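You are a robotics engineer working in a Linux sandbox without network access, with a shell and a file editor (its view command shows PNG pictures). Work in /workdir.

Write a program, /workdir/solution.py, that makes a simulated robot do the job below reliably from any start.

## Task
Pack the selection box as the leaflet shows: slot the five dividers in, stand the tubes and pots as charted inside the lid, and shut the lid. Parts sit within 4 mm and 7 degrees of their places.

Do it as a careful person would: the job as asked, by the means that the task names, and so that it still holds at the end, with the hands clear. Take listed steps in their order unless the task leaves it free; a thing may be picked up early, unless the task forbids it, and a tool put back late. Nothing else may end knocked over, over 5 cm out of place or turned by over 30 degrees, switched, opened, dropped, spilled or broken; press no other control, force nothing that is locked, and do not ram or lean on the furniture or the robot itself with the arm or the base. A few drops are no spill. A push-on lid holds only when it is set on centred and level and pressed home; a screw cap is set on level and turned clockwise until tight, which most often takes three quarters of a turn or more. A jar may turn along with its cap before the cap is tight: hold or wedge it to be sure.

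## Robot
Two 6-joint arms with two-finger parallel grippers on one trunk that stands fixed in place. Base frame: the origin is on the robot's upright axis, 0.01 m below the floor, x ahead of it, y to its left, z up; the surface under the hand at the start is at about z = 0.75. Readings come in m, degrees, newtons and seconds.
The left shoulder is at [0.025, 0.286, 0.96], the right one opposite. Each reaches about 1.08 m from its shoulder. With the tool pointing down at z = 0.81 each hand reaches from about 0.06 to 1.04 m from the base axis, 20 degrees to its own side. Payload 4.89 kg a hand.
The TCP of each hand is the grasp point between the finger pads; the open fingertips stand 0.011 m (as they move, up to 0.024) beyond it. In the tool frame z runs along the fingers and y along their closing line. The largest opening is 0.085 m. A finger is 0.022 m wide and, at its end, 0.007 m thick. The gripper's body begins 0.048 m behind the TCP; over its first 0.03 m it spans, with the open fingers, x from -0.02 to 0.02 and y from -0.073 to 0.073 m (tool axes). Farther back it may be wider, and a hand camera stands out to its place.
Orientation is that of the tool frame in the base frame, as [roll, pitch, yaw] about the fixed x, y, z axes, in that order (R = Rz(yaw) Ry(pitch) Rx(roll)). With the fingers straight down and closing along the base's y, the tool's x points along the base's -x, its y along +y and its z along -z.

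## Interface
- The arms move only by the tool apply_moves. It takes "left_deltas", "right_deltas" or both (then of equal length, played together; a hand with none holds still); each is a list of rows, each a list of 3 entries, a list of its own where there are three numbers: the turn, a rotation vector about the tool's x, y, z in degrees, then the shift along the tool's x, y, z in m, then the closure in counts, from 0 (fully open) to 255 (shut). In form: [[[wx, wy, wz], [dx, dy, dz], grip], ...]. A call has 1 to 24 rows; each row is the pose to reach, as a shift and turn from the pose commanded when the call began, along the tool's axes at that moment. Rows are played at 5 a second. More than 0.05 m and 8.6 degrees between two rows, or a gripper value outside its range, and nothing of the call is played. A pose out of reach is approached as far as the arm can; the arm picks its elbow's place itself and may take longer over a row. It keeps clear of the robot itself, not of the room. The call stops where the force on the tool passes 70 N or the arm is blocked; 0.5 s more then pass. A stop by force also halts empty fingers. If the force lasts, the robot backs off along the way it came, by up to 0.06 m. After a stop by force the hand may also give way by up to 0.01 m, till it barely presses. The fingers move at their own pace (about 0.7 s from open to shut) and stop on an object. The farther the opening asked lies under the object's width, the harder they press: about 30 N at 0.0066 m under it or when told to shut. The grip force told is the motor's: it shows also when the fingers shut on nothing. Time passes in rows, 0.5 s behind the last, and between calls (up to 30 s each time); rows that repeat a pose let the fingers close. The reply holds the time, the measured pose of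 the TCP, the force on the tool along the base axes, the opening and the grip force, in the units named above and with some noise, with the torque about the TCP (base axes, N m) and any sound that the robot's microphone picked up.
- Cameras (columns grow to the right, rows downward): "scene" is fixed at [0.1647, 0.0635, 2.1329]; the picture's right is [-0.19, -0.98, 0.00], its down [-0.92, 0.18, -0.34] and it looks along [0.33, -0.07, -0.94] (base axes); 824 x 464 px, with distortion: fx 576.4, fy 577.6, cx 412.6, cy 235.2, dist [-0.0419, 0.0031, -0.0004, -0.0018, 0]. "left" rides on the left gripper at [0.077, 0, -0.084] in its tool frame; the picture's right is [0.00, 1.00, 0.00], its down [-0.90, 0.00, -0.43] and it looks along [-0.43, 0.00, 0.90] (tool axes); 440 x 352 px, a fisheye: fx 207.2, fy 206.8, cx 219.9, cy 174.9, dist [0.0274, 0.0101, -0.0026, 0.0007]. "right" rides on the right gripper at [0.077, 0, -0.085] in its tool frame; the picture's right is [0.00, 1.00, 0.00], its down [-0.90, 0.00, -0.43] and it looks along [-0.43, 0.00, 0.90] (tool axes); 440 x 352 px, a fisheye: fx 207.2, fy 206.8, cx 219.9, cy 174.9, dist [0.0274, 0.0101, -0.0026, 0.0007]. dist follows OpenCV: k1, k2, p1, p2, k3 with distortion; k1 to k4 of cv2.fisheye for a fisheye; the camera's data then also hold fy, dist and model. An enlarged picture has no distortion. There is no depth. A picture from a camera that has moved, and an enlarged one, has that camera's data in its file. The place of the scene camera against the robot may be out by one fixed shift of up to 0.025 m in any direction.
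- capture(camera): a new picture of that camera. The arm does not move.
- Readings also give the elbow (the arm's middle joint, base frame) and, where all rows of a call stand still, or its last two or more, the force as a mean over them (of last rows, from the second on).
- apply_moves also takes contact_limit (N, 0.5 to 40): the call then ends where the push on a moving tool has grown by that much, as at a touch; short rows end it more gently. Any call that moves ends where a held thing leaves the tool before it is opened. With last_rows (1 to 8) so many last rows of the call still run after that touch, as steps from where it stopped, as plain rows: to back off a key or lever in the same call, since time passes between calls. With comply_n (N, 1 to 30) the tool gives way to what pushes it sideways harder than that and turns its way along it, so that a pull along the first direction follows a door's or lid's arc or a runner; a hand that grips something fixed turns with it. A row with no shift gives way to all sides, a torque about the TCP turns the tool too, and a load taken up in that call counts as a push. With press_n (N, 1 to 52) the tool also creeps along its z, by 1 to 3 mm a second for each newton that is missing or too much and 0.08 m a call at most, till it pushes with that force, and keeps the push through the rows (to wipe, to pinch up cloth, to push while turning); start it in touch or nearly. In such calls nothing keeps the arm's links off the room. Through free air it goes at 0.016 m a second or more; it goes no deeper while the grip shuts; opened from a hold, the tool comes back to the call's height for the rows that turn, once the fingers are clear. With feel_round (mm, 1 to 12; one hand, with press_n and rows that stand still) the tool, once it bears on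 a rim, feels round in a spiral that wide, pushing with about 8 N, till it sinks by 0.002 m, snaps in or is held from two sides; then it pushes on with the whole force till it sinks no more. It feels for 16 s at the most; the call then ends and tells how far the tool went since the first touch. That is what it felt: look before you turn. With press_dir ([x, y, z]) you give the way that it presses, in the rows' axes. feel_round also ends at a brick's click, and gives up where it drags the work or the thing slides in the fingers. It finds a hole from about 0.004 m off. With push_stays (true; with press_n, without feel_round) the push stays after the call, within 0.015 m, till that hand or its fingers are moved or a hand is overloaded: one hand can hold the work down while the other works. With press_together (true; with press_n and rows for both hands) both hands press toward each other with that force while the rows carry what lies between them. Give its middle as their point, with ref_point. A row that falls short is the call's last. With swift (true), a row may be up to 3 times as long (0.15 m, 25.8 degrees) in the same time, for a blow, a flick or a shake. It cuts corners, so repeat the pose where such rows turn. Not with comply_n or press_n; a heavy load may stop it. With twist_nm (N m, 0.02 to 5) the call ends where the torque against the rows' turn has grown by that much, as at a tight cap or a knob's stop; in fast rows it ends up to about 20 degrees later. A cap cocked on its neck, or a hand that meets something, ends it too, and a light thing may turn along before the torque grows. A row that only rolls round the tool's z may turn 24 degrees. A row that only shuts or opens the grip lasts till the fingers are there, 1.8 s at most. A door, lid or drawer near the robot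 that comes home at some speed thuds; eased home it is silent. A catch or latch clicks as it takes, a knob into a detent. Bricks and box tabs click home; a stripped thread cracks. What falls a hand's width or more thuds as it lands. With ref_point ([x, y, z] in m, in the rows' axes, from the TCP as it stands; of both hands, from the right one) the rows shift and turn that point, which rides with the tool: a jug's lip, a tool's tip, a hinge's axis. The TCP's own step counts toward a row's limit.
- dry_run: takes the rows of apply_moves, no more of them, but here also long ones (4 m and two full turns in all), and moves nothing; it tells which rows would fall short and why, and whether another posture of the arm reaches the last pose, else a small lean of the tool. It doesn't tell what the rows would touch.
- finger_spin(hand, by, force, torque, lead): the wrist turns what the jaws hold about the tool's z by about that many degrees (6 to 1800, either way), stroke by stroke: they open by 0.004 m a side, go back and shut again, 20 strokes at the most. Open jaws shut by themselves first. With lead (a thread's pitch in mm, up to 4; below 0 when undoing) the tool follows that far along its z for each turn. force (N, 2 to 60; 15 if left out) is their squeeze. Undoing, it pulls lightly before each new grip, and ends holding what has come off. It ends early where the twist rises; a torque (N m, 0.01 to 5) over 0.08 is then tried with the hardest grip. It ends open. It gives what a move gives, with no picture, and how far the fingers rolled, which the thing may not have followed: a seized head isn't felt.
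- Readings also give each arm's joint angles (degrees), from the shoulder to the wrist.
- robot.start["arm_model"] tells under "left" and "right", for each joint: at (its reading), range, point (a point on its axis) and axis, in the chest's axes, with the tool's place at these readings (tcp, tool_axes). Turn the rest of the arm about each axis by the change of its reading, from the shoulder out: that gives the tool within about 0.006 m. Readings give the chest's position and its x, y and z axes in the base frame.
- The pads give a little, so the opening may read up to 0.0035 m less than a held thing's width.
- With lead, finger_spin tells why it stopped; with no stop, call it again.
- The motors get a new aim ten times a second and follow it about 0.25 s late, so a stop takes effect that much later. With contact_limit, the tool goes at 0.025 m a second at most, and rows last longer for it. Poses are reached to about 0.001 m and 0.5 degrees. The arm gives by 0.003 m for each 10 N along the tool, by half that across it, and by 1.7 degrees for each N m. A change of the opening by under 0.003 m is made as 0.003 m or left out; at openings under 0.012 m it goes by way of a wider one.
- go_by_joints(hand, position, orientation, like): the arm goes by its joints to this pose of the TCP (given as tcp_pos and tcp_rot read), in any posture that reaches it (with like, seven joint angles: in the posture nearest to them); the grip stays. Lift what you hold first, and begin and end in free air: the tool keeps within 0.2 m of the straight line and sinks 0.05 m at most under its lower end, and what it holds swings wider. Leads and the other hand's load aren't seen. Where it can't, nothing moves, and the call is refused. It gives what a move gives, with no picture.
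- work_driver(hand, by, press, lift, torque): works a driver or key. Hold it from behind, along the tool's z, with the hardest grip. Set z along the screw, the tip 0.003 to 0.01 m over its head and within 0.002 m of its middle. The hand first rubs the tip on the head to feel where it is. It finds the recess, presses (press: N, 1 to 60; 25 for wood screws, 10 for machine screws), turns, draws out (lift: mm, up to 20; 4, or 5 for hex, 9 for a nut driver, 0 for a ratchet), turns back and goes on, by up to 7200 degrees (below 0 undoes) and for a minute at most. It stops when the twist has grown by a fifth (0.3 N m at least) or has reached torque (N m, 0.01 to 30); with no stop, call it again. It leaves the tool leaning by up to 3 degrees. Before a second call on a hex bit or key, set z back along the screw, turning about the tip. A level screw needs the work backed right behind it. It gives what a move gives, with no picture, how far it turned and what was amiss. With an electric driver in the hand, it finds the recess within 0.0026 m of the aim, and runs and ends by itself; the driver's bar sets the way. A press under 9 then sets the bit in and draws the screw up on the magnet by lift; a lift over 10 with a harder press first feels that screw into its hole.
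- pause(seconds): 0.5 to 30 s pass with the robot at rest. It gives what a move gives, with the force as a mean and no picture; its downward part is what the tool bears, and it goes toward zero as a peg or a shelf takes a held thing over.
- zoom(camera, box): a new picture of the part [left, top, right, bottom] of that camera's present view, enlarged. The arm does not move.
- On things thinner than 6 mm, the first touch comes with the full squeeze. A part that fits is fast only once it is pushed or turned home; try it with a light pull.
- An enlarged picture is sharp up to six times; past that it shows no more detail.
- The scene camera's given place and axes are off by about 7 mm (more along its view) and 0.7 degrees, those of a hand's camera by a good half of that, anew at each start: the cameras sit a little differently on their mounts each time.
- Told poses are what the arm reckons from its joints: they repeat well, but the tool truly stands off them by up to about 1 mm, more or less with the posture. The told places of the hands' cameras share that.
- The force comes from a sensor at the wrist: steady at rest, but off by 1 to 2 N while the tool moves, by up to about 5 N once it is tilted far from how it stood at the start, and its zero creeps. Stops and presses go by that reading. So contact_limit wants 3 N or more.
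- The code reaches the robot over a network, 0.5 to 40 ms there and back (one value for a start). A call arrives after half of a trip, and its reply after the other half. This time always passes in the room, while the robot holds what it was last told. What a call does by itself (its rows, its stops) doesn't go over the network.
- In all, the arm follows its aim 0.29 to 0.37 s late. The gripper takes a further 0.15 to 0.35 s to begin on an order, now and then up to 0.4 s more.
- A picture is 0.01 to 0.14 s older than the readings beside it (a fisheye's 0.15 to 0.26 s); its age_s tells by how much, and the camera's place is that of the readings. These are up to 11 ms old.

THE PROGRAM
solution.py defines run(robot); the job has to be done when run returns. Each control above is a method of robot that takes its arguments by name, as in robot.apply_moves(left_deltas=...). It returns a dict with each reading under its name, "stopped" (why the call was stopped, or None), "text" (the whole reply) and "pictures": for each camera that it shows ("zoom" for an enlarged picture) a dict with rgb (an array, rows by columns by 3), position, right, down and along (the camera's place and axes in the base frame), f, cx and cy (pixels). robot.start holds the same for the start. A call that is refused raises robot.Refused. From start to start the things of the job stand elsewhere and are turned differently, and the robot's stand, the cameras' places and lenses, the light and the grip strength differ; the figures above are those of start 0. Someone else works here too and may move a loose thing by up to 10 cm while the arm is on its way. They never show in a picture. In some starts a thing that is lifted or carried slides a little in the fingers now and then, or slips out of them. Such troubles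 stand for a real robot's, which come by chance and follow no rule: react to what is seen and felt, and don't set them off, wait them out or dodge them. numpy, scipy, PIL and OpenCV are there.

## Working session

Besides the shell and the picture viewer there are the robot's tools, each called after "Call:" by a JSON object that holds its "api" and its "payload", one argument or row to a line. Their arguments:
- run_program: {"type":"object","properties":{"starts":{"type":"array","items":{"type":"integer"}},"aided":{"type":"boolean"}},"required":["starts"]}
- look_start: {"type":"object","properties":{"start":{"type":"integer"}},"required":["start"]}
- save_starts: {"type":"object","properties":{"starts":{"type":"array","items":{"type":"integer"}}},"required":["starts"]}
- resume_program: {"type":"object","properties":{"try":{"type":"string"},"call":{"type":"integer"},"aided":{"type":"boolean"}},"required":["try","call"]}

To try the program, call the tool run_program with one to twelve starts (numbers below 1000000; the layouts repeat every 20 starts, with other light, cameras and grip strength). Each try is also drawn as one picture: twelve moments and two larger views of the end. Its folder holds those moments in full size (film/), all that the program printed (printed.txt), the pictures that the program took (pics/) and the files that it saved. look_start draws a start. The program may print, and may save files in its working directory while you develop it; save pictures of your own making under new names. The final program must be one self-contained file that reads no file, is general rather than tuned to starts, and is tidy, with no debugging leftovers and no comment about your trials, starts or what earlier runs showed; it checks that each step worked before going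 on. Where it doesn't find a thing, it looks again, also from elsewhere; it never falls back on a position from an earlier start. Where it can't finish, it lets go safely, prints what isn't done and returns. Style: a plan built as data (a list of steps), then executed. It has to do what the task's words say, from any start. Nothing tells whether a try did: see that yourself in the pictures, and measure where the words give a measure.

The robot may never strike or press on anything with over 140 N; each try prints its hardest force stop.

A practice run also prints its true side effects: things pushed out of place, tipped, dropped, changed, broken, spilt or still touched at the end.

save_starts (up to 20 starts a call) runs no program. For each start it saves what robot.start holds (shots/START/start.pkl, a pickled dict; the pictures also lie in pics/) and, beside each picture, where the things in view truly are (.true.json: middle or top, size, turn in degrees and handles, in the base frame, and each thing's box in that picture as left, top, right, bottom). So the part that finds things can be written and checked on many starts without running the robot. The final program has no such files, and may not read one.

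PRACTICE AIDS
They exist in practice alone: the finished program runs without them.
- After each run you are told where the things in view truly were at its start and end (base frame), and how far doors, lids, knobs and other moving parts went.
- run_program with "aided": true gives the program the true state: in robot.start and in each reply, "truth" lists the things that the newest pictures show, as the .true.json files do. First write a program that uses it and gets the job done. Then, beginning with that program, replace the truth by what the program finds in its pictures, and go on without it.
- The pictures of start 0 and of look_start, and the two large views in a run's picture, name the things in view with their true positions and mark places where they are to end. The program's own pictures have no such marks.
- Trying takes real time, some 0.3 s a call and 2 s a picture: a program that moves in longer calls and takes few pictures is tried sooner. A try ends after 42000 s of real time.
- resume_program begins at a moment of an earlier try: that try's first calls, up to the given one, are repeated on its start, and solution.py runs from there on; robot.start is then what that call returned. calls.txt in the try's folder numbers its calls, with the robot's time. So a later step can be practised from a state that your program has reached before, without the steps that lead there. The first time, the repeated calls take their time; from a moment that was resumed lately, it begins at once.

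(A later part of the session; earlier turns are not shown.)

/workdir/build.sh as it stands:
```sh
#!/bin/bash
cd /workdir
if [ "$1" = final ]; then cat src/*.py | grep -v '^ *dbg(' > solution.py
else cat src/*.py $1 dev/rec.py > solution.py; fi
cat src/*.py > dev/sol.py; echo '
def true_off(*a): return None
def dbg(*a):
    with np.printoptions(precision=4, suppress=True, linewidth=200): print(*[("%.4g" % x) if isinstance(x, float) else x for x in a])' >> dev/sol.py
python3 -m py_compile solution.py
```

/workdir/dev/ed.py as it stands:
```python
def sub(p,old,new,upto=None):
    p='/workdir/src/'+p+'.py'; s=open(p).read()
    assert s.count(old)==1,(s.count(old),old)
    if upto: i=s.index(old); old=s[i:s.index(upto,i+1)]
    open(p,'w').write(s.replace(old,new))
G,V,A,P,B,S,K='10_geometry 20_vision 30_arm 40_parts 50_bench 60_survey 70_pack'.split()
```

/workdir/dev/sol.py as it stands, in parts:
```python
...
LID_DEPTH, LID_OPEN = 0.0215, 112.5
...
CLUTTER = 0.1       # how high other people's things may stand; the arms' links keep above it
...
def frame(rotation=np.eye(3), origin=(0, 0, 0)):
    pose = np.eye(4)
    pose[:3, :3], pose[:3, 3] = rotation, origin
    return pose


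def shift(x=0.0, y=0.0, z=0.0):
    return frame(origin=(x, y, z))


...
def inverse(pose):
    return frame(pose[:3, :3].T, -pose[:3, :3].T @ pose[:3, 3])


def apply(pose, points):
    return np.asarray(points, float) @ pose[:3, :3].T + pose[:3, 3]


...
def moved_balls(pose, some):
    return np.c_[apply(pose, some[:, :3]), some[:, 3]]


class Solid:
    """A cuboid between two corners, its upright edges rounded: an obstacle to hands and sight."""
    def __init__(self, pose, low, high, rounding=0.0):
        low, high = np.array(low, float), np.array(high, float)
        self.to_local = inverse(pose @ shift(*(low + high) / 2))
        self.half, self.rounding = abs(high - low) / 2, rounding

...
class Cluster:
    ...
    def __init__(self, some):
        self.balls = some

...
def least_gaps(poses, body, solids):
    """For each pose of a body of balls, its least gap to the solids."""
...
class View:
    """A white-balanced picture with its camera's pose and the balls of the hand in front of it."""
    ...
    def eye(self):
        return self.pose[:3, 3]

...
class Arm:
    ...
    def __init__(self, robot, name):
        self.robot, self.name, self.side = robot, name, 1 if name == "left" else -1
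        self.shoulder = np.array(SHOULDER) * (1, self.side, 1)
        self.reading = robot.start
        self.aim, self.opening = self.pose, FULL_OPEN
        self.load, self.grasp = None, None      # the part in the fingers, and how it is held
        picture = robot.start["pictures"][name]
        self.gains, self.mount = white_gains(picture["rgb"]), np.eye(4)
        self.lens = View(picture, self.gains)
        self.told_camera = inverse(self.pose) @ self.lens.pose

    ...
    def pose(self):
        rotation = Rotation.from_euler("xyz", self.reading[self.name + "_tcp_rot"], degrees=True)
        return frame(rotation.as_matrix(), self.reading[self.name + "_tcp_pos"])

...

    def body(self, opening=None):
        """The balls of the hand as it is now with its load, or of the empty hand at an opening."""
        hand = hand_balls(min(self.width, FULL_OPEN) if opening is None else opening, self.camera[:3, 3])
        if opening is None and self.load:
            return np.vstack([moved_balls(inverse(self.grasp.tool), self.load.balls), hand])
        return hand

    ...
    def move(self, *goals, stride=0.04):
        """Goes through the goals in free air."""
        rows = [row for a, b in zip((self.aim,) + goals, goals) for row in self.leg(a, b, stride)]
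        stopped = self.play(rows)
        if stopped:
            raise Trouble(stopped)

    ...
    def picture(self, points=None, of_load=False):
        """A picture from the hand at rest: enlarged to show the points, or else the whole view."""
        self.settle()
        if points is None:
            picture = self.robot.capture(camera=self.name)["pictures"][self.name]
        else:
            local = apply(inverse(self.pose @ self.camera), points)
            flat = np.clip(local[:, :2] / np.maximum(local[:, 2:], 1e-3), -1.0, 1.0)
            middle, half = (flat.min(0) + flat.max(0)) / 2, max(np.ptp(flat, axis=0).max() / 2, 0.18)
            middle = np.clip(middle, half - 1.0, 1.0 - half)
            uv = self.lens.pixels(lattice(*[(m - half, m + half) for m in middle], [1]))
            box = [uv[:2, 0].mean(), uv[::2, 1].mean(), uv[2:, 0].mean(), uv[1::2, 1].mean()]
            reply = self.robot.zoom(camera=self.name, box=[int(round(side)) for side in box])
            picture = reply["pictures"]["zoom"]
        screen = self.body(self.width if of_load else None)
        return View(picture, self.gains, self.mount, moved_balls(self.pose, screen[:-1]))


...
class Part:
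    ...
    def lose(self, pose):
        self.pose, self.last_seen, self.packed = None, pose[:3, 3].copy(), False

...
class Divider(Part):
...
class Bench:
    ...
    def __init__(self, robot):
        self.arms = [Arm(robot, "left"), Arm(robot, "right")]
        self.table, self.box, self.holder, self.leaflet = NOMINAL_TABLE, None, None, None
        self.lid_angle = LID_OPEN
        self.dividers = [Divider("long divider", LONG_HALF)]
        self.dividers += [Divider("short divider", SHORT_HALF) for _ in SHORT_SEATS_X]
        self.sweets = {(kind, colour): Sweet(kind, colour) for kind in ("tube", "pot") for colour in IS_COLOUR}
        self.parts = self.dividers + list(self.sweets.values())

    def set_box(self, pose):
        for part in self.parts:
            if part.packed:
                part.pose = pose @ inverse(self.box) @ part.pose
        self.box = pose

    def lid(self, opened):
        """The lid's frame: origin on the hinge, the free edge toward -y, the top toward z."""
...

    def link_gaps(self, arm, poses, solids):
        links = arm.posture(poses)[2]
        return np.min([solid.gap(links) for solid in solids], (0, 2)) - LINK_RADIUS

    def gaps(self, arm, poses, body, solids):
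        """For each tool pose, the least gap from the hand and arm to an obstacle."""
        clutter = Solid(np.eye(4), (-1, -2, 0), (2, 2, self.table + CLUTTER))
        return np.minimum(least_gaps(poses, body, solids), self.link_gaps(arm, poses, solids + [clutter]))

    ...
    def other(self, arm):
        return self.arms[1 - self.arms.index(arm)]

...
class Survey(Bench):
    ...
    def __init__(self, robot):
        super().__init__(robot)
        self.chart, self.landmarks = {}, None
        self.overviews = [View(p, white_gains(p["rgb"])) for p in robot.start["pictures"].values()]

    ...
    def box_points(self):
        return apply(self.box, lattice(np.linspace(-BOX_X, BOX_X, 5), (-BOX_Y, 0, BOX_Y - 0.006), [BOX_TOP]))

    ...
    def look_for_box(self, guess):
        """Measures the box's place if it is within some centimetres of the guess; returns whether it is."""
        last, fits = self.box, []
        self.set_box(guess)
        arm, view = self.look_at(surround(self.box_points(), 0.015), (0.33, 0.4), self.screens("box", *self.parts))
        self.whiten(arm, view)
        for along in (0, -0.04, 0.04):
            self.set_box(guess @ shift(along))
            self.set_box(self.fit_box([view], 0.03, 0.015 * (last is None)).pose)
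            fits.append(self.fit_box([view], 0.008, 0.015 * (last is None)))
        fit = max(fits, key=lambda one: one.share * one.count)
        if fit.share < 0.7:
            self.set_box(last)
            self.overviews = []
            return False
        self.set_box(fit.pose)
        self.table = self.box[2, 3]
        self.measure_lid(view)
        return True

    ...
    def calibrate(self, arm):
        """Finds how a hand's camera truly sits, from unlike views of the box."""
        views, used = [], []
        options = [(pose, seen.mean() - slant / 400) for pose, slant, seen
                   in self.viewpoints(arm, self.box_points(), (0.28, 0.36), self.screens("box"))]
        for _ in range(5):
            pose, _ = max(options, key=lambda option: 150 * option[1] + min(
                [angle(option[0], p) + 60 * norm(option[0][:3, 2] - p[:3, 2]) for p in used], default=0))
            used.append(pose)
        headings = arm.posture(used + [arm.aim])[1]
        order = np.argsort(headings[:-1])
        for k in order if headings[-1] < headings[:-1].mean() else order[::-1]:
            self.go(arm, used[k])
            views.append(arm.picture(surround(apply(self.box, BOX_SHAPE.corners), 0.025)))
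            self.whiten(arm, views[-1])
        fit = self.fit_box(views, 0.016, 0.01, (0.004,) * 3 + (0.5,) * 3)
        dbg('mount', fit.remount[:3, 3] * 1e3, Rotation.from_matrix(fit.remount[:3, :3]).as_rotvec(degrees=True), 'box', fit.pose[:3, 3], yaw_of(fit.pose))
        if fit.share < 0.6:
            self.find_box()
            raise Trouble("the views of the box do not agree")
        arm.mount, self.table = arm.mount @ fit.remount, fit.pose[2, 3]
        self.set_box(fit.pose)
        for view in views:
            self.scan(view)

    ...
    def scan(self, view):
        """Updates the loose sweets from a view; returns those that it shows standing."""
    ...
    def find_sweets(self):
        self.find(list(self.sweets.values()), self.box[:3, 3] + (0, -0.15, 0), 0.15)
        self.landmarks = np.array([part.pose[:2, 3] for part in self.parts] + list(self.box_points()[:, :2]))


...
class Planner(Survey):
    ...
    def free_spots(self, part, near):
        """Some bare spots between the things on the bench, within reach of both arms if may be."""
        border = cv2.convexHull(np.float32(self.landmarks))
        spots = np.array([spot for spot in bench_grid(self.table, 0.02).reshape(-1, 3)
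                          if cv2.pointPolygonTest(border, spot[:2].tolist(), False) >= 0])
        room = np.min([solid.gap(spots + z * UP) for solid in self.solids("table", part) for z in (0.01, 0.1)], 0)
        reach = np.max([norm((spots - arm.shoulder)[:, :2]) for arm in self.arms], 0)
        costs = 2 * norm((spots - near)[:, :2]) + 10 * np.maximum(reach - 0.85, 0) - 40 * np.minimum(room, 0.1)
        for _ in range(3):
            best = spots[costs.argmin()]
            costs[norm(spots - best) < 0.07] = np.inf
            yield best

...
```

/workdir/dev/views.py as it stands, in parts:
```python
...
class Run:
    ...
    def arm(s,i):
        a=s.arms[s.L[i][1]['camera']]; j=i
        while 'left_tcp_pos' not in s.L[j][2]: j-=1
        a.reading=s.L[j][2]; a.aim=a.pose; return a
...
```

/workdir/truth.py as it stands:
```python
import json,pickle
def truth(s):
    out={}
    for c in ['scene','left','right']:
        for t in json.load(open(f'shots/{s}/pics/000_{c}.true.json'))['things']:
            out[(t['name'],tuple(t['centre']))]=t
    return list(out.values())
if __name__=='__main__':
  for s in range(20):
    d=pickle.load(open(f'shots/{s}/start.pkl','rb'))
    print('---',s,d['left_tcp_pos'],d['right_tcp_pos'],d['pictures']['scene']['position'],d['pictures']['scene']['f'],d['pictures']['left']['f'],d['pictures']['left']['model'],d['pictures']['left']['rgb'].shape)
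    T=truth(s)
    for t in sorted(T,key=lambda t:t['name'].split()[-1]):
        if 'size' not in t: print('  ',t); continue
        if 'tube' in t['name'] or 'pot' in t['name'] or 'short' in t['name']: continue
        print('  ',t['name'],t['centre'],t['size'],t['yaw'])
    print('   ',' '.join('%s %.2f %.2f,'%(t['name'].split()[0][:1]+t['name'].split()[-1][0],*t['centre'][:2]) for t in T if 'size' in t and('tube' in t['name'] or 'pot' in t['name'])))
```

```bash
cd /workdir && cat src/20_vision.py
```

```text
# ---------------------------------------------------------------- vision

def tint(hue, spread, least, most=1.0):
    """A test for colours near a hue whose saturation lies between two bounds."""
    def test(rgb):
        h, s, v = np.moveaxis(cv2.cvtColor(rgb.astype(np.float32), cv2.COLOR_RGB2HSV), -1, 0)
        return (abs(wrap(h - hue)) <= spread) & (s >= least) & (s <= most) & (v > 18)
    return test


def is_pale(rgb):
    return tint(0, 180, 0.0, 0.3)(rgb) & (rgb[..., 1] > 45)


is_plum = tint(323, 24, 0.2)
is_wood = tint(31, 13, 0.34, 0.8)
is_card = tint(43, 20, 0.085, 0.34)
is_mint = tint(135, 35, 0.08, 0.4)
IS_COLOUR = {"red": tint(0, 12, 0.36), "orange": tint(24, 12, 0.45), "yellow": tint(50, 12, 0.45),
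             "green": tint(112, 22, 0.33), "purple": tint(274, 22, 0.3)}


@dataclass
class Shape:
    """A convex body that passes colour tests."""
    corners: np.ndarray
    tests: tuple
    blank: tuple = (0.0, 0.0)       # between these heights it shows no clean edge
    screen: Solid = None            # nor behind this solid, which is given in the body's frame


class View:
    """A white-balanced picture with its camera's pose and the balls of the hand in front of it."""

    def __init__(self, picture, gains, mount=np.eye(4), screen=np.zeros((0, 4))):
        self.rgb = (picture["rgb"] * gains).astype(np.float32)
        self.smooth = cv2.GaussianBlur(self.rgb, (0, 0), 0.7)
        axes = np.c_[picture["right"], picture["down"], picture["along"]]
        self.pose = frame(Rotation.from_matrix(axes).as_matrix(), picture["position"]) @ mount
        self.screen = screen
        self.focal = np.array([picture["f"], picture.get("fy", picture["f"])])
        self.centre = np.array([picture["cx"], picture["cy"]])
        self.model, self.dist = picture.get("model"), picture.get("dist")

    @property
    def eye(self):
        return self.pose[:3, 3]

    def whiten(self, points):
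        """Rebalances the colours so that the points are grey; returns the gains used."""
        grey = self.colours(points)[0] + 1
        gains = np.median(grey.mean(1, keepdims=True) / grey, axis=0)
        self.rgb, self.smooth = self.rgb * gains, self.smooth * gains
        return gains

    def rays(self):
        """The unit ray through each pixel of an enlarged picture."""
        rows, columns = np.indices(self.rgb.shape[:2])
        flat = (np.stack([columns, rows], -1) - self.centre) / self.focal
        return unit(np.dstack([flat, np.ones(rows.shape)])) @ self.pose[:3, :3].T

    def pixels(self, local):
        """Where points given in the camera's frame fall in the picture."""
        if self.model == "fisheye":
            t = np.arctan2(norm(local[..., :2]), local[..., 2])
            bent = t * np.polyval([*self.dist[::-1], 1], t * t)
            return unit(local[..., :2]) * bent[..., None] * self.focal + self.centre
        flat = local[..., :2] / np.maximum(local[..., 2:], 1e-3)
        if self.model == "radial":
            flat = flat * (1 + self.dist[0] * np.minimum(norm(flat), 1.5) ** 2)[..., None]
        return flat * self.focal + self.centre

    def project(self, points):
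        return self.pixels(apply(inverse(self.pose), points))

    def frames(self, points):
        uv = self.project(points)
        return ((uv > 4) & (uv < np.array(self.rgb.shape[1::-1]) - 5)).all(-1)

    def sees(self, points, solids=()):
        points = np.asarray(points, float)
        seen = self.frames(points)
        for solid in solids:
            seen &= ~solid.hides(self.eye, points)
        rays, centres = points - self.eye, self.screen[:, :3] - self.eye
        along = np.clip(unit(rays) @ centres.T, 0, norm(rays)[:, None])
        off = norm(centres) ** 2 - 2 * along * (unit(rays) @ centres.T) + along ** 2
        return seen & (off > (self.screen[:, 3] + 0.0015) ** 2).all(1)

    def at(self, uv, image=None):
        uv = np.clip(uv, -1e4, 1e4).astype(np.float32)
        return cv2.remap(self.smooth if image is None else image, uv[..., 0], uv[..., 1],
                         cv2.INTER_LINEAR)

    def colours(self, points):
        """The colours at a grid of points (a plain list counts as one row)."""
        uv = self.project(points)
        return self.at(uv if uv.ndim == 3 else uv[None])

    def edges(self, uv, normals, tests, reach):
        """How far along each normal the colour last passes one of the tests, and where it does so."""
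        steps = np.arange(-reach - 6.0, reach + 7)
        line = uv[:, None] + steps[:, None] * normals[:, None]
        aside = (normals[:, ::-1] * [1, -1])[:, None]
        sharp, soft = (sum(self.at(line + k * aside, image) for k in (-1.5, 0, 1.5)) / 3
                       for image in (self.rgb, self.smooth))
        behind, ranks = np.array([[1, 1, 1, 0, 0, 0, 0, 0, 0]]) / 3, []
        for member in (test(soft).astype(np.float32) for test in tests):
            other = (1 - member) * (soft.max(-1) > 10)
            ends = np.minimum(cv2.filter2D(member, -1, behind), cv2.filter2D(other, -1, behind[:, ::-1]))
            beyond = np.clip(np.cumsum(member[:, ::-1], 1)[:, ::-1] - 2, 0, 2)
            ranks.append((ends > 0.9) + 0.1 * (cv2.filter2D(member, -1, np.array([[1.0, 0, -1]])) - beyond))
        rank = np.max([rank - 0.15 * k for k, rank in enumerate(ranks)], 0) - 0.1 * abs(steps) / reach
        rows, best = np.arange(len(uv)), rank[:, 6:-6].argmax(1) + 6
        change = norm(np.diff(sharp, axis=1) * [0.55, 0.75, 0.35])
        near = best[:, None] + np.arange(-2, 2)
        peak = near[rows, change[rows[:, None], near].argmax(1)]
        a, b, c = (np.log(change[rows, peak + k] + 2) for k in (-1, 0, 1))
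        fine = np.clip(0.5 * (a - c) / np.minimum(a - 2 * b + c, -1e-3), -1, 1)
        return steps[peak] + 0.5 + fine, rank[rows, best] > 0.5

    def outline(self, pose, shape, solids):
        """Visible points of a shape's outline (in its own frame), their pixels and normals."""
        local = apply(inverse(self.pose) @ pose, shape.corners)
        flat = local[:, :2] / np.maximum(local[:, 2:], 1e-3)
        hull = cv2.convexHull((flat * 1000).astype(np.float32), returnPoints=False)[:, 0]
        ring = shape.corners[np.r_[hull, hull[0]]]
        lengths = norm(np.diff(flat[np.r_[hull, hull[0]]], axis=0))
        run = np.r_[0, np.cumsum(np.maximum(lengths, np.minimum(8 * lengths, lengths.mean() / 2)))]
        marks = (np.arange(160) + 0.5) * run[-1] / 160
        points, ahead = (np.array([np.interp(marks + d, run, axis) for axis in ring.T]).T
                         for d in (0, 1e-5))
        seen = self.sees(apply(pose, points), solids)
        seen &= (points[:, 2] <= shape.blank[0]) | (points[:, 2] >= shape.blank[1])
        if shape.screen:
            seen &= ~shape.screen.hides(apply(inverse(pose), self.eye), points)
        uv = self.project(apply(pose, points))
        normals = unit(self.project(apply(pose, ahead)) - uv)[:, ::-1] * [1, -1]
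        return points[seen], uv[seen], normals[seen]


def white_gains(rgb):
    """Gains that turn the grey bench and walls neutral."""
    pixels = cv2.blur(rgb, (5, 5)).astype(np.float32)
    gains = np.ones(3)
    for most in (0.2, 0.1):
        grey = pixels[tint(0, 180, 0, most)(pixels * gains) & (pixels[..., 1] > 75)]
        if len(grey):
            gains = np.median(grey.mean(1, keepdims=True) / grey, axis=0)
    return gains


@dataclass
class Fit:
    pose: np.ndarray
    share: float        # the part of the visible outline on which the picture has an edge
    count: int          # the number of such points
    remount: np.ndarray


def fit_outline(views, shapes, pose, freedom, reach, solids=(), about=None, mount_freedom=(0,) * 6):
    """Moves a model, and the camera's mount if that is free, till its outline meets the edges.

    freedom is the expected error along and round the axes of the frame 'about', or else the model's
    own (0 where fixed), and reach is how far off the edges are sought.
    """
    about = pose if about is None else about
    model = np.linalg.solve(about, pose)
    spread = np.r_[freedom, mount_freedom].astype(float)
    free = np.flatnonzero(spread)
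    cameras = {view: view.pose for view in views}

    def unpack(x):
        full = np.zeros(12)
        full[free] = x * spread[free]
        return about @ nudge(full[:6]) @ model, nudge(full[6:])

    def misses(x):
        placed, mounted = unpack(x)
        return np.concatenate([
            ((view.pixels(apply(inverse(cameras[view] @ mounted) @ placed, points)) - uv) * normals).sum(1)
            for view, points, uv, normals in found])

    x = np.zeros(len(free))
    for part_of_reach in (1, 0.5, 0.15, 0):
        placed, mounted = unpack(x)
        found, sought = [], 0
        for view, shape in itertools.product(views, shapes):
            view.pose = cameras[view] @ mounted
            points, uv, normals = view.outline(placed, shape, solids)
            if len(points):
                scale = view.focal[0] / distance(view.pose, placed)
                offsets, ok = view.edges(uv, normals, shape.tests, int(part_of_reach * reach * scale) + 3)
                found.append((view, points[ok], (uv + offsets[:, None] * normals)[ok], normals[ok]))
                sought += len(points)
        if sum(len(entry[1]) for entry in found) < 12:
            return Fit(pose, 0.0, 0, np.eye(4))
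        soft = 0.6 + 0.2 * part_of_reach * reach * scale

        def costs(x):
            miss = misses(x) / soft
            return np.r_[0.5 * np.sign(miss) * np.sqrt(np.log1p(miss ** 2)), x]
        x = least_squares(costs, x, max_nfev=25).x
    good = int((abs(misses(x)) < max(1.2, 0.0005 * scale)).sum())
    placed, mounted = unpack(x)
    return Fit(placed, good / sought, good, mounted)


class Silhouette:
    """Where a view matches a part's colour, but for the known solids that may look alike."""

    def __init__(self, view, match, table, solids, alike):
        self.view, rays = view, view.rays()
        self.range = np.min([solid.entry(view.eye, rays) for solid in solids], 0)
        known = np.isfinite(np.min([solid.entry(view.eye, rays) for solid in alike], 0))
        self.scale = view.focal[0] / (view.eye[2] - table)
        hand = np.zeros(known.shape, np.uint8)
        for *centre, radius in view.screen[apply(inverse(view.pose), view.screen[:, :3])[:, 2] > 0.03]:
            size = 1.3 * radius * view.focal[0] / norm(centre - view.eye)
            cv2.circle(hand, view.project(centre).astype(int).tolist(), int(size), 1, -1)
        match = match.astype(np.uint8)
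        solidly = cv2.morphologyEx(match, cv2.MORPH_CLOSE, np.ones((7, 7)))
        too_big = cv2.dilate(cv2.erode(solidly, self.disc(0.05)), self.disc(0.07))
        self.mask = match * (1 - too_big) * (1 - cv2.dilate(known.astype(np.uint8), self.disc(0.002)))
        self.votes = (self.mask - (1.0 - match) * (1 - hand)).astype(np.float32)

    def disc(self, width):
        return cv2.getStructuringElement(cv2.MORPH_ELLIPSE, (int(width * self.scale) | 1,) * 2)

    def patches(self, height, least):
        """The middles, taken to be at that height, of the patches larger than 'least'."""
        merged = cv2.morphologyEx(cv2.medianBlur(self.mask, 3), cv2.MORPH_CLOSE, self.disc(0.014))
        _, _, sizes, middles = cv2.connectedComponentsWithStats(merged)
        columns, rows = middles[1:][sizes[1:, cv2.CC_STAT_AREA] > least * self.scale ** 2].astype(int).T
        rays = self.view.rays()[rows, columns]
        return self.view.eye + rays * (height - self.view.eye[2]) / rays[:, 2:]

    def support(self, poses, skin, blur):
        """For each pose of a skin, the area that it shows on the colour less that off it."""
        turned = np.swapaxes(poses[:, :3, :3], 1, 2)
        points = skin[:, :3] @ turned + poses[:, None, :3, 3]
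        facing = np.maximum((skin[:, 3:] @ turned * unit(self.view.eye - points)).sum(-1), 0)
        uv = self.view.project(points)
        shown = norm(points - self.view.eye) < self.view.at(uv, np.minimum(self.range, 9)) + 0.006
        votes = self.view.at(uv, cv2.GaussianBlur(self.votes, (0, 0), blur * self.scale))
        return (facing * shown * votes).sum(1)


def match_silhouettes(silhouettes, skin, guesses, floor):
    """Breeds guessed poses of a skin till one fills the silhouettes; returns it with its support.

    A skin's rows are points of the coloured surface with their normals, as long as their areas.
    """
    chance, middle = np.random.default_rng(0), skin[:, :3].mean(0)
    poses = guesses[:, None]
    for size, families in zip(np.geomspace(0.006, 0.0004, 24), np.geomspace(60, 3, 24).astype(int)):
        flat = poses.reshape(-1, 4, 4)
        sunk = np.maximum(floor - (skin[:, :3] @ flat[:, 2, :3].T + flat[:, 2, 3]).min(0), 0)
        support = sum(one.support(flat, skin, size / 3 + 0.0004) for one in silhouettes) - 0.1 * sunk
        support = support.reshape(poses.shape[:2])
        order = np.argsort(-support.max(1))[:families]
        best = poses[order, support[order].argmax(1)]
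        steps = chance.normal(size=(families, 24, 6)) * size * (chance.random((families, 24, 6)) < 0.5)
        steps[:, 0] = 0
        levers = np.hypot(*(np.roll(np.ptp(skin[:, :3], axis=0), k) for k in (1, 2))) / 2
        changes = np.tile(np.eye(4), (families, 24, 1, 1))
        turns = Rotation.from_rotvec((steps[..., 3:] / levers).reshape(-1, 3)).as_matrix()
        changes[..., :3, :3], changes[..., :3, 3] = turns.reshape(families, 24, 3, 3), steps[..., :3]
        poses = best[:, None] @ shift(*middle) @ changes @ shift(*-middle)
    return best[0], float(support.max()) / len(silhouettes)


def bench_grid(z, step, xs=WORK_X, ys=WORK_Y):
    x, y = np.meshgrid(np.arange(*xs, step), np.arange(*ys, step))
    return np.stack([x, y, np.full_like(x, z)], -1)


def spot(views, pattern, table, yaws):
    """The pose on the bench at which a pattern of colour patches matches best, and its score.

    A pattern lists (colour test, height, patches), each patch as (x0, x1, y0, y1, weight).
    """
    step, size = 0.004, 60
    maps = []
    for test, height, _ in pattern:
        grid = bench_grid(table + height, step)
        colours = [view.colours(grid) for view in views]
        hits = [test(c) for c in colours]
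        looks = sum((hit | (c.max(-1) > 60)).astype(np.float32) for hit, c in zip(hits, colours))
        maps.append(sum(hit.astype(np.float32) for hit in hits) / np.maximum(looks, 1))
    around = bench_grid(0, 1, (-size, size + 1), (-size, size + 1)) * step
    best = (-np.inf, None)
    for yaw in yaws:
        x, y, _ = np.moveaxis(apply(turn("z", -yaw), around), -1, 0)
        score = 0
        for image, (_, _, patches) in zip(maps, pattern):
            masks = [((x >= x0) & (x <= x1) & (y >= y0) & (y <= y1), w) for x0, x1, y0, y1, w in patches]
            kernel = sum(w * mask / mask.sum() for mask, w in masks)
            score = score + cv2.filter2D(image, -1, kernel, borderType=cv2.BORDER_CONSTANT)
        if score.max() > best[0]:
            x, y, _ = grid[np.unravel_index(score.argmax(), score.shape)]
            best = (float(score.max()), shift(x, y, table) @ turn("z", yaw))
    return best[1], best[0]


def island(half_x, half_y, border):
    """Patches that score 1 for a rectangle of a colour with none of it around."""
    ratio = half_x * half_y / ((half_x + border) * (half_y + border) - half_x * half_y)
    return [(-half_x, half_x, -half_y, half_y, 1 + ratio),
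            (-half_x - border, half_x + border, -half_y - border, half_y + border, -1 - ratio)]


BOX_PATTERN = [(is_plum, 0.02, island(BOX_X, BOX_Y, 0.03)),
               (is_mint, 0.118, [(-0.11, 0.11, 0.086, 0.103, 0.3), (-0.11, 0.11, -0.103, -0.086, -0.3)])]
HOLDER_PATTERN = [(is_wood, HOLDER_TOP, island(HOLDER_HALF, HOLDER_HALF, 0.025))]
LEAFLET_PATTERN = [
    (is_mint, 0.064, [(0.026, 0.044, y - 0.036, y + 0.036, 0.2) for y in (0.051, -0.051, -0.153)]
     + [(x, x + 0.012, -0.19, 0.09, -0.3) for x in (-0.016, 0.074)]),
    (is_plum, 0.152, [(0.075, 0.093, y - 0.036, y + 0.036, 0.15) for y in (0.155, 0.051, -0.051, -0.153)]
     + [(0.03, 0.045, -0.19, 0.19, -0.4)])]
# A wall seen at a glancing angle mirrors the bench, so its foot is screened off as if by an eave.
BOX_SHAPE = Shape(lattice((-BOX_X, BOX_X), (-BOX_Y, BOX_Y), (0, BOX_TOP)), (is_plum,),
                  screen=Solid(np.eye(4), (-0.124, -0.054, 0.026), (0.124, 0.054, 0.027)))
LID_SHAPE = Shape(lattice((-BOX_X, BOX_X), (-2 * BOX_Y, 0), (0, LID_DEPTH)), (is_mint,))
HOLDER_SHAPE = Shape(lattice(*[(-HOLDER_HALF, HOLDER_HALF)] * 2, (0, HOLDER_TOP - 0.0008)), (is_wood,))
```

```bash
cd /workdir && python3 - <<'EOF'
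import sys; sys.path.insert(0,'dev')
from ed import *
sub(B,'''        self.lid_angle = LID_OPEN
        self.dividers = [Divider("long''','''        self.lid_angle, self.landmarks = LID_OPEN, None     # the latter: where the job's things first stood
        self.dividers = [Divider("long''')
sub(S,'self.chart, self.landmarks = {}, None','self.chart = {}')
sub(S,'''np.array([part.pose[:2, 3] for part in self.parts] + list(self.box_points()[:, :2]))''','''np.vstack([[part.pose[:3, 3] for part in self.parts], self.box_points()])''')
sub(K,'cv2.convexHull(np.float32(self.landmarks))','cv2.convexHull(np.float32(self.landmarks[:, :2]))')
sub(B,'''    def link_gaps(self''','''    def clutter(self):
        """Where other people's things may stand: to either side of the job's."""
        if self.landmarks is None:
            return [Solid(np.eye(4), (-1, -2, 0), (2, 2, self.table + CLUTTER))]
        across = apply(inverse(self.leaflet), self.landmarks)[:, 1]
        return [Solid(self.leaflet, (-2, near, 0), (2, far, CLUTTER))
                for near, far in ((across.min() - 0.03, -2), (across.max() + 0.03, 2))]

    def link_gaps(self''')
sub(B,'''        clutter = Solid(np.eye(4), (-1, -2, 0), (2, 2, self.table + CLUTTER))
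        return np.minimum(least_gaps(poses, body, solids), self.link_gaps(arm, poses, solids + [clutter]))''','''        return np.minimum(least_gaps(poses, body, solids), self.link_gaps(arm, poses, solids + self.clutter()))''')
# height offset
sub(A,'''        self.reading = robot.start
''','''        self.reading, self.calibrated, self.level = robot.start, False, np.eye(4)
''')
sub(A,'''        return frame(rotation.as_matrix(), self.reading[self.name + "_tcp_pos"])''','''        return self.level @ frame(rotation.as_matrix(), self.reading[self.name + "_tcp_pos"])''')
sub(A,'''    def body(self, opening=None):''','''    def correct(self, remount, level):
        """Takes in how the camera truly sits, and the shift that levels this arm's readings with the other's."""
        self.mount, self.level, self.calibrated = remount, level, True
        self.aim, self.shoulder = level @ self.aim, apply(level, self.shoulder)

    def body(self, opening=None):''')
sub(A,'''        return View(picture, self.gains, self.mount, moved_balls(self.pose, screen[:-1]))''','''        view = View(picture, self.gains, moved_balls(self.pose, screen[:-1]))
        view.pose = self.level @ view.pose @ self.mount
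        return view''')
sub(V,'def __init__(self, picture, gains, mount=np.eye(4), screen=np.zeros((0, 4))):','def __init__(self, picture, gains, screen=np.zeros((0, 4))):')
sub(V,''', picture["position"]) @ mount''',''', picture["position"])''')
sub(S,'''        arm.mount, self.table = arm.mount @ fit.remount, fit.pose[2, 3]
        self.set_box(fit.pose)
        for view in views:
            self.scan(view)''','''        level = shift(z=self.table - fit.pose[2, 3] if self.other(arm).calibrated else 0.0)
        arm.correct(fit.remount, level)
        self.set_box(level @ fit.pose)
        self.table = self.box[2, 3]
        for view in views:
            view.pose = level @ view.pose
            self.scan(view)''')
sub(S,'''        if fit.share < 0.7:
            self.set_box(last)''','''        if fit.share < 0.65:
            self.set_box(last)''')
sub(K,'''        part.pose = pose
        arm.move(shift(*stand.lift) @ arm.aim, stride=0.015)''','''        part.pose = pose
        if part.fallen:     # it may topple or roll
            part.lose(pose)
        arm.move(shift(*stand.lift) @ arm.aim, stride=0.015)''')
EOF
grep -n "View(" src/*.py dev/*.py | grep -v "dev/final_a\|dev/sol.py" | cut -c1-200; cat dev/rec.py; cat dev/t6.py; cat dev/t11.py; cat dev/views.py
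```

```text
src/30_arm.py:45:        self.lens = View(picture, self.gains)
src/30_arm.py:197:        view = View(picture, self.gains, moved_balls(self.pose, screen[:-1]))
src/60_survey.py:11:        self.overviews = [View(p, white_gains(p["rgb"])) for p in robot.start["pictures"].values()]
dev/t1.py:5:  V=[View(s) for s in S if s['tag'][:3] in('box','hol') and ('z' in s['tag'])==(sel=='z')]
dev/t13.py:23:v=View(pic,white_gains(np.ascontiguousarray(pic['rgb']))); p.set_box(shift(.627,-.106,.745)@turn('z',2)); p.set_box(p.fit_box([v],.015,.005).pose); p.set_box(p.fit_box([v],.005,.005).pos
dev/t2.py:5:  V=[View(s) for s in S if s['tag'][:3] in('box',)]
dev/t3.py:4:S={s['tag']:View(s) for s in pickle.load(open(f'../runs/{run}/shots.pkl','rb'))}
dev/t4.py:11:S1={s['tag']:View(s) for s in pickle.load(open(f'../runs/004_start0/shots.pkl','rb'))}
dev/t5.py:9:    V=[View(p,white_gains(p['rgb'])) for p in d['pictures'].values()]
dev/views.py:22:        return View(p,a.gains,a.mount,moved_balls(a.pose,a.body(min(a.width,.085))[:-1]))
dev/views.py:49:    return p,a,View(pic,a.gains,a.mount,g['screen'])


import pickle as _pickle, traceback as _tb, time as _time
class _Rec:
    def __init__(s, robot):
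        s._r = robot; s.start = robot.start; s.Refused = robot.Refused; s.log = [('start', {}, robot.start)]
    def __getattr__(s, name):
        f = getattr(s._r, name)
        def call(**kw):
            r = f(**kw)
            q = dict(r); q['pictures'] = {c: {k: v for k, v in p.items() if k != 'rgb'} for c, p in r.get('pictures', {}).items()}
            s.log.append((name, kw, q))
            extra = {k: v for k, v in r.items() if 'sound' in k or 'heard' in k}
            if r.get('stopped') or extra: dbg('   !', name, (r.get('stopped') or '')[:90], extra)
            return r
        return call
_LOG = []
_REC = [None]
def dbg(*a):
    with np.printoptions(precision=4, suppress=True, linewidth=200):
        _LOG.append('[%d] ' % (len(_REC[0].log) - 1) + ' '.join(('%.4g' % x) if isinstance(x, float) else str(x) for x in a))
_run = run
def run(robot):
    rec = _REC[0] = _Rec(robot); t = _time.process_time()
    try:
        _run(rec)
    except Exception:
        print(_tb.format_exc()[-900:]); dbg(_tb.format_exc())
    finally:
        dbg('cpu', _time.process_time() - t)
        _pickle.dump(rec.log, open('rec.pkl', 'wb')); _pickle.dump(_SNAP, open('snap.pkl', 'wb')); open('log.txt', 'w').write('\n'.join(_LOG) + '\n')
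def true_off(part, pose):
    w = part.name.split()
    T = [t for t in (_REC[0].log[-1][2].get('truth') or []) if w[0] in t['name'] and w[1] in t['name']]
    if not T: return None
    off = [(apply(inverse(pose), t['centre']) - (0, 0, part.height / 2)) * 1e3 for t in T]
    k = int(np.argmin([norm(o) for o in off]))
    return '%s tilt %s' % (np.round(off[k], 1), T[k].get('tilt'))
_pi = Survey.pose_in
def _pose_in(s, views, part, near):
    n = len(_REC[0].log) - 1
    _pickle.dump(dict(views=[{k: (np.clip(x, 0, 255).astype(np.uint8) if k == 'rgb' else x) for k, x in v.__dict__.items() if k != 'smooth'} for v in views], part=s.parts.index(part), near=near, box=s.box, holder=s.holder, leaflet=s.leaflet, table=s.table, poses=[p.pose for p in s.parts], truth=[r[2].get('truth') for r in _REC[0].log[-12:] if r[2].get('pictures')]), open('locate%d.pkl' % n, 'wb'))
    return _pi(s, views, part, near)
Survey.pose_in = _pose_in
import sys as _sys
_SNAP = {}; _pic = Arm.picture; _PK = []; _in = Packer.__init__
def _init(s, r): _in(s, r); _PK.append(s)
Packer.__init__ = _init
def _picture(s, *a, **k):
    v = _pic(s, *a, **k); p = _PK[0]
    _SNAP[len(_REC[0].log) - 1] = dict(arm=s.name, gains=s.gains, mount=s.mount, screen=v.screen, box=p.box, holder=p.holder, leaflet=p.leaflet, table=p.table, poses=[x.pose for x in p.parts], packed=[x.packed for x in p.parts], places=[x.place for x in p.parts], load=s.load and p.parts.index(s.load), grasp=s.load and dict(s.grasp.__dict__), pose=s.pose, caller=[_sys._getframe(j).f_code.co_name for j in (1, 2)])
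    return v
Arm.picture = _picture
import sys,pickle,time; sys.path[:0]=['dev','.']
from sol import *
import sol
from truth import truth
sol.dbg=lambda *a:None
class R: pass
def setup(s):
    r=R(); r.start=pickle.load(open(f'shots/{s}/start.pkl','rb')); p=Packer(r); T=truth(s)
    b=[t for t in T if t['name']=='selection box'][0]; p.table=b['foot_top_z'][0]; p.box=shift(*b['centre'][:2],p.table)@turn('z',b['yaw'])
    l=[t for t in T if t['name']=='long divider'][0]; p.holder=shift(*l['centre'][:2],p.table)@turn('z',l['yaw'])@shift(y=-LONG_SEAT)
    p.leaflet=p.search('leaflet', LEAFLET_PATTERN, range(-45, 46, 3), 0.45)
    for d,x in zip(p.dividers,p.seats()): d.pose=x
    for t in T:
        w=t['name'].split()
        if (w[-1],w[0]) in p.sweets and len(w)==3: p.sweets[w[-1],w[0]].pose=shift(*t['centre'][:2],p.table)
    steps = [(p.dividers[0], shift(z=BOX_FLOOR))] + [(p.dividers[1 + i], shift((i - 1.5) * PITCH, 0, BOX_FLOOR) @ turn('z', 90)) for i in range(4)]
    steps += [(p.sweets['tube', c], shift((i - 2) * PITCH, PITCH / 2, BOX_FLOOR)) for i, c in enumerate('green purple red orange yellow'.split())]
    steps += [(p.sweets['pot', c], shift((i - 2) * PITCH, -PITCH / 2, BOX_FLOOR)) for i, c in enumerate(IS_COLOUR)]
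    p.landmarks=np.array([x.pose[:2,3] for x in p.parts if x.pose is not None]+list(p.box_points()[:,:2]))
    for part,place in steps: part.place=place
    return p,steps
if __name__=='__main__':
  for s in (map(int,sys.argv[1:]) if sys.argv[1:] else range(20)):
    p,steps=setup(s); t=time.time(); o=[]
    for part,place in steps:
        if part.pose is None: o.append('?'); continue
        try:
            a,g,st=p.plan_pick(part); a.load,a.grasp,aim,a.aim=part,g,a.aim,st.high(part.pose)
            w=p.best_way_down(a,[p.box@place]); a.load=None; a.aim=aim
            o.append('%s%d:%.0f%s%s'%(a.name[0],round(slope(-st.low(part.pose)[:3,2])),st.cost,'+%.0f'%w[0].cost if w else 'RELAY','NUDGE' if norm(st.aside) else ''))
        except TypeError: o.append('--')
        part.pose=p.box@place
    print(s,' '.join(o),'%.0fs'%(time.time()-t))
# re-runs pose_in on saved locate pickles
import sys,pickle,os,glob; sys.path[:0]=['dev','.']
from sol import *
import sol
class R: pass
def load(f):
    D=pickle.load(open(f,'rb')); r=R(); r.start=pickle.load(open('shots/0/start.pkl','rb')); p=Packer(r)
    p.box,p.holder,p.leaflet,p.table=D['box'],D['holder'],D['leaflet'],D['table']
    for x,q in zip(p.parts,D['poses']): x.pose=q
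    V=[]
    for d in D['views']:
        v=View.__new__(View); v.__dict__.update(d); v.rgb=v.rgb.astype(np.float32); v.smooth=cv2.GaussianBlur(v.rgb,(0,0),.7); V.append(v)
    part=p.parts[D['part']]; w=part.name.split()
    T=[t for ts in D['truth'] if ts for t in ts if w[0] in t['name'] and w[1] in t['name']]
    def true_off(part,pose):
        if not T: return None
        off=[(apply(inverse(pose),t['centre'])-(0,0,part.height/2))*1e3 for t in T]; k=int(np.argmin([norm(o) for o in off])); LAST[0]=pose
        return '%s tilt %s'%(np.round(off[k],1),T[k].get('tilt'))
    sol.true_off=true_off
    return p,V,part,D
LAST=[None]
def draw(V,part,pose,size=330):
    o=[]
    for v in V:
        im=np.clip(v.rgb,0,255).astype(np.uint8).copy()
        uv=v.project(apply(pose,part.shapes[0].corners)); c=(uv.min(0)+uv.max(0))/2; h=max(np.ptp(uv,axis=0).max()*.8,40)
        k=size/(2*h); M=np.array([[k,0,size/2-k*c[0]],[0,k,size/2-k*c[1]]]); im=cv2.warpAffine(im,M,(size,size),flags=cv2.INTER_CUBIC)
        for s in part.shapes:
            _,uv,_=v.outline(pose,s,[])
            for q in uv: cv2.circle(im,(q@M[:,:2].T+M[:,2]).round().astype(int).tolist(),0,(0,255,255),-1)
        o.append(im)
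    return np.hstack(o)
if __name__=='__main__':
    rows=[]
    for f in sys.argv[1:]:
        p,V,part,D=load(f); print(f,end=' '); pose=p.pose_in(V,part,D['near']); print('   ->',pose is not None)
        rows.append(draw(V,part,LAST[0],250))
    if len(rows)%2: rows.append(rows[0]*0)
    cv2.imwrite('/tmp/m.png',np.vstack([np.hstack(rows[i:i+2]) for i in range(0,len(rows),2)])[...,::-1])
import sys,pickle,glob,re; sys.path[:0]=['dev','.']
from sol import *
import sol
class Run:
    def __init__(s,d):
        s.d=d; s.L=pickle.load(open(d+'/rec.pkl','rb')); s.log=open(d+'/log.txt').read().split('\n')
        fs=sorted([f for f in glob.glob(d+'/pics/*.png') if '/000_' not in f],key=lambda f:int(f.split('/')[-1].split('_')[0]))
        s.idx=[i for i,(n,k,r) in enumerate(s.L) if i and r.get('pictures')]
        s.file=dict(zip(s.idx,fs)); s.mount={}
        for l in s.log:
            m=re.match(r'\[(\d+)\] mount \[(.*?)\] \[(.*?)\]',l)
            if m: s.mount[s.L[int(m[1])][1]['camera']]=nudge(np.r_[np.fromstring(m[2],sep=' ')/1e3,np.fromstring(m[3],sep=' ')])
        class R: start=s.L[0][2]
        s.robot=R(); s.arms={n:Arm(R(),n) for n in('left','right')}
        for n,m in s.mount.items(): s.arms[n].mount=m
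    def arm(s,i):
        a=s.arms[s.L[i][1]['camera']]; j=i
        while 'left_tcp_pos' not in s.L[j][2]: j-=1
        a.reading=s.L[j][2]; a.aim=a.pose; return a
    def view(s,i):
        a=s.arm(i); p=dict(list(s.L[i][2]['pictures'].values())[0]); p['rgb']=cv2.imread(s.file[i])[...,::-1]
        return View(p,a.gains,a.mount,moved_balls(a.pose,a.body(min(a.width,.085))[:-1]))
    def truth(s,i,name):
        w=name.split(); return [t for t in s.L[i][2].get('truth') or [] if all(x in t['name'] for x in w)]
    def lines(s,pat):
        return [(int(l[1:l.index(']')]),l) for l in s.log if l.startswith('[') and re.search(pat,l)]
def draw(v,items=(),text=''):
    im=np.ascontiguousarray(np.clip(v.rgb,0,255).astype(np.uint8)[...,::-1])
    for pose,parts,col in items:
        for part in parts:
            for u in v.outline(pose,part,[])[1]: cv2.circle(im,tuple(int(round(x)) for x in u),0,col,-1)
    cv2.putText(im,text,(3,14),0,.5,(0,255,255),1); return im
def sheet(ims,cols=3,scale=1,out='/tmp/m.png'):
    h=max(i.shape[0] for i in ims);w=max(i.shape[1] for i in ims)
    ims=[cv2.copyMakeBorder(i,0,h-i.shape[0],0,w-i.shape[1],0) for i in ims]
    while len(ims)%cols: ims.append(ims[0]*0)
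    m=np.vstack([np.hstack(ims[i:i+cols]) for i in range(0,len(ims),cols)])
    cv2.imwrite(out,cv2.resize(m,None,fx=scale,fy=scale,interpolation=cv2.INTER_AREA))
def state(r,i):
    """(packer, arm, view) as they were at picture i"""
    if not hasattr(r,'snap'): r.snap=pickle.load(open(r.d+'/snap.pkl','rb')); r.packer=Packer(r.robot)
    g=r.snap[i]; p=r.packer; p.box,p.holder,p.leaflet,p.table=g['box'],g['holder'],g['leaflet'],g['table']
    sq=lambda P:None if P is None else frame(Rotation.from_matrix(P[:3,:3]).as_matrix(),P[:3,3]); p.box=sq(p.box); g["poses"]=[sq(x) for x in g["poses"]]
    for x,a,b,c in zip(p.parts,g['poses'],g['packed'],g['places']): x.pose,x.packed,x.place=a,b,c
    for a in p.arms: a.load=None; a.reading=r.L[i-1][2]; a.aim=a.pose
    a=p.arms[g['arm']=='right']; a.gains,a.mount=g['gains'],g['mount']
    if g['grasp']: a.load=p.parts[g['load']]; a.grasp=Grasp(**g['grasp'])
    pic=dict(list(r.L[i][2]['pictures'].values())[0]); pic['rgb']=cv2.imread(r.file[i])[...,::-1]
    return p,a,View(pic,a.gains,a.mount,g['screen'])
def true_box(r,i):
    while not [t for t in r.truth(i,'selection box') if 'yaw' in t]: i-=1
    b=[t for t in r.truth(i,'selection box') if 'yaw' in t][0]; return shift(*b['centre'][:2],b['foot_top_z'][0])@turn('z',b['yaw'])
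```

```bash
cd /workdir && python3 - <<'EOF'
import re
s=open('dev/views.py').read()
s=s.replace("return View(p,a.gains,a.mount,moved_balls(a.pose,a.body(min(a.width,.085))[:-1]))","v=View(p,a.gains,moved_balls(a.pose,a.body(min(a.width,.085))[:-1])); v.pose=v.pose@a.mount; return v")
s=s.replace("return p,a,View(pic,a.gains,a.mount,g['screen'])","a.level=g.get('level',np.eye(4)); v=View(pic,a.gains,g['screen']); v.pose=a.level@v.pose@a.mount; return p,a,v")
open('dev/views.py','w').write(s)
s=open('dev/rec.py').read()
s=s.replace("mount=s.mount,","mount=s.mount, level=s.level, landmarks=p.landmarks,")
open('dev/rec.py','w').write(s)
s=open('dev/t6.py').read()
s=s.replace("p.landmarks=np.array([x.pose[:2,3] for x in p.parts if x.pose is not None]+list(p.box_points()[:,:2]))","p.landmarks=np.array([x.pose[:3,3] for x in p.parts if x.pose is not None]+list(p.box_points()))")
open('dev/t6.py','w').write(s)
EOF
./build.sh; (python3 dev/t6.py 0 1 2 3 4 5 6 7 8 9 > /tmp/a.txt &  python3 dev/t6.py 10 11 12 13 14 15 16 17 18 19 > /tmp/b.txt; wait); cat /tmp/a.txt /tmp/b.txt; python3 dev/t11.py runs/028_start133/locate*.pkl
```

```text
0 l0:1+2 l0:1+2 l0:1+2 l0:1+2 l0:1+2 r0:1+1 r0:1+4 r8:1+4 r8:1+4 r8:1+4 r0:1+1 r8:1+3 l0:1+3 l0:1+3 r0:1+3 22s
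1 l0:1+2 l0:1+2 l0:1+2 l0:1+2 l7:1+1 r0:1+1 r8:1+4 r8:1+4 r8:1+4 r8:2+5 r8:1+1 l0:1+3 r16:1+3 ? r0:1+1 11s
2 l0:1+2 l0:1+2 l0:1+2 l0:1+2 l0:1+2 r0:1+1 r0:1+4 r8:1+4 r8:1+4 r8:1+4 r0:1+1 ? r0:1+1 r0:1+3 r0:1+3 14s
3 l0:1+2 l7:1+1 l7:1+1 l0:1+2 r22:9+2 r0:1+1 l8:1+4 r8:1+4 r0:1+4 r8:1+4 r0:1+1 r0:1+3 r0:1+3 r0:1+3 r0:1+3 21s
4 l0:1+2 l7:1+1 l7:1+1 l0:1+2 l0:1+2 l0:1+1 r8:1+4 r8:1+4 r8:1+4 r8:1+4 r0:1+1 r0:1+3 l0:1+3 r0:1+3 l0:1+3 19s
5 l0:1+2 l0:1+2 l0:1+2 l0:1+2 l0:1+2 r0:1+1 l8:2+4 r0:1+4 l0:1+4 r0:1+4 r8:1+1 r0:1+3 r0:1+3 l24:3+4 r0:1+3 23s
6 l0:1+2 l7:1+1 l7:1+1 l7:1+1 l7:1+1 l0:1+1 r8:1+4 l8:1+4 r8:1+4 r8:1+4 r0:1+1 r0:1+3 r0:1+3 r0:1+3 l0:1+3 22s
7 l0:1+2 l0:1+2 l0:1+2 l0:1+2 l0:1+2 r0:1+2 l24:2+4 r0:1+4 r0:1+4 r24:2+4 r0:1+1 l0:6+3NUDGE r24:3+4 l0:1+3 r0:1+3 26s
8 l0:1+2 l7:1+1 l7:1+1 l7:1+1 l7:1+1 r0:1+1 r24:2+4 r8:1+4 r8:1+4 r8:1+4 l0:1+1 r0:1+3 r0:1+3 r0:1+3 l8:1+2 15s
9 l0:1+2 l0:1+2 l0:1+2 l0:1+2 l0:1+2 r0:1+1 r8:1+4 l8:1+4 r8:1+4 r8:1+4 r8:1+1 r0:1+3 r0:1+3 r0:1+3 r0:1+3 20s
10 l0:1+2 l7:1+1 l7:1+1 l7:1+1 l7:1+1 r0:1+1 r8:1+4 r8:1+4 r8:1+4 l8:1+4 r0:1+1 r8:1+2 r0:1+3 r16:3+3 l0:1+3 29s
11 l0:1+2 l0:1+2 l0:1+2 l0:1+2 l7:1+1 r24:2+2 l0:2+4 r24:2+4 l8:1+4 r24:2+4 ? r0:1+1 r24:5+4 l0:1+3 r0:1+3 13s
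12 l0:1+2 l0:1+2 l0:1+2 l0:1+2 l0:1+2 l0:1+1 r24:2+4 l24:2+4 r8:1+4 r8:1+4 l0:1+1 r0:1+3 r0:1+3 r0:1+3 r0:1+3 19s
13 r7:1+2 l0:1RELAY r22:2+2 r0:1+2 r7:1+1 r0:1+1 r8:1+4 r8:1+4 r8:1+4 r8:1+4 r0:1+1 r16:3+3 r8:1+2 r0:1+3 r0:1+3 25s
14 l0:1+2 l7:1+1 l0:1+2 l22:2+2 l22:5+2NUDGE l0:1+1 r8:1+4 r8:1+4 r8:1+4 r8:1+4 r0:1+1 r0:1+3 r0:1+3 r0:1+3 r0:1+3 17s
15 l0:1+2 l0:1+2 l0:1+2 l0:1+2 l7:1+1 r0:1+1 r8:1+4 r8:1+4 r8:1+4 r8:1+4 r0:1+1 r0:1+3 r0:1+3 r0:1+3 r24:3+4 20s
16 l0:1+2 l7:1+1 l7:1+1 l7:1+1 l7:1+1 r0:1+1 r8:1+4 r8:1+4 l8:1+4 r8:1+4 r0:1+1 r8:1+2 r0:1+3 r0:1+3 r0:1+3 22s
17 l0:1+2 l0:1+2 l0:1+2 l0:1+2 l0:1+1 r0:1+1 r8:1+4 r0:1+4 r8:1+4 r0:1+4 r0:1+1 ? r0:1+1 r0:1+3 l8:1+2 18s
18 l0:1+2 l0:1+2 l0:1+2 l0:1+2 l0:1+2 l0:1+1 ? l8:1+2 l39:13RELAY l8:1+4 l0:1+1 l0:1+1 l0:1+3 l0:1+3 r0:1+3 16s
19 l0:1+2 l0:1+2 l0:1+2 l0:1+2 l0:1+2 r0:1+1 ? l0:1+1 r8:1+4 ? r0:1+1 r0:1+1 r0:1+3 r0:1+3 r0:1+1 14s
runs/028_start133/locate148.pkl LOCATE short divider 2.296 97.37 TRUE [   1.4 -117.1   26.2] tilt 90
   -> False
runs/028_start133/locate158.pkl LOCATE short divider 0 133.4 TRUE [ 41.5 -21.2  57.6] tilt 90
   -> False
runs/028_start133/locate171.pkl LOCATE short divider 22.34 85.57 TRUE [  32.1 -100.3  -51. ] tilt 90
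   -> False
runs/028_start133/locate184.pkl LOCATE short divider 1018 91.73 TRUE [145.   12.4 335. ] tilt 90
confirm 0.2212 100
   -> False
runs/028_start133/locate198.pkl LOCATE short divider 98.65 101.7 TRUE [ 22.5 -11.1  29.1] tilt 90
   -> False
runs/028_start133/locate211.pkl LOCATE short divider 438.7 119.5 TRUE [ 148.9   12.2 -166.1] tilt 90
confirm 0.07675 34
   -> False
runs/028_start133/locate220.pkl LOCATE short divider 0 11.4 TRUE [-253.6  -88.   -80.1] tilt 90
   -> False
runs/028_start133/locate232.pkl LOCATE short divider 8.963 48.09 TRUE [-35.8   5.3 -34.5] tilt 0
   -> False
runs/028_start133/locate244.pkl LOCATE short divider 806.6 90 TRUE [-231.1    6.  -287.8] tilt 90
confirm 0.1196 55
   -> False
runs/028_start133/locate253.pkl LOCATE short divider 827 81.97 TRUE [205.5 -57.  386.7] tilt 90
confirm 0.1118 37
   -> False
runs/028_start133/locate269.pkl LOCATE short divider 813.8 85.74 TRUE [ 172.8   15.  -356.7] tilt 90
confirm 0.1417 68
   -> False
runs/028_start133/locate279.pkl LOCATE short divider 1068 82.28 TRUE [-187.1   16.  -422.4] tilt 90
confirm 0.1398 59
   -> False
runs/028_start133/locate301.pkl LOCATE short divider 463.1 83.43 TRUE [-326.2   32.6 -295.5] tilt 90
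confirm 0.1375 66
   -> False
runs/028_start133/locate313.pkl LOCATE short divider 202.3 132.4 TRUE [1.1 5.9 4. ] tilt 90
confirm 0.2417 116
   -> False
runs/028_start133/locate324.pkl LOCATE short divider 160.2 30.96 TRUE [  50.7   88.5 -115.9] tilt 90
   -> False
runs/028_start133/locate337.pkl LOCATE short divider 643.9 100.4 TRUE [-221.7  -13.1  346.5] tilt 90
confirm 0.1806 84
   -> False
runs/028_start133/locate347.pkl LOCATE short divider 1067 65.3 TRUE [ 492.5   69.5 -158.1] tilt 0
confirm 0.125 60
   -> False
runs/028_start133/locate360.pkl LOCATE short divider 256.6 48.8 TRUE [-0.3 -5.7 -4.9] tilt 90
confirm 0.2854 137
   -> False
runs/028_start133/locate370.pkl LOCATE short divider 387.3 86.63 TRUE [-1.4  0.5 -4.9] tilt 90
confirm 0.3941 80
   -> False
```

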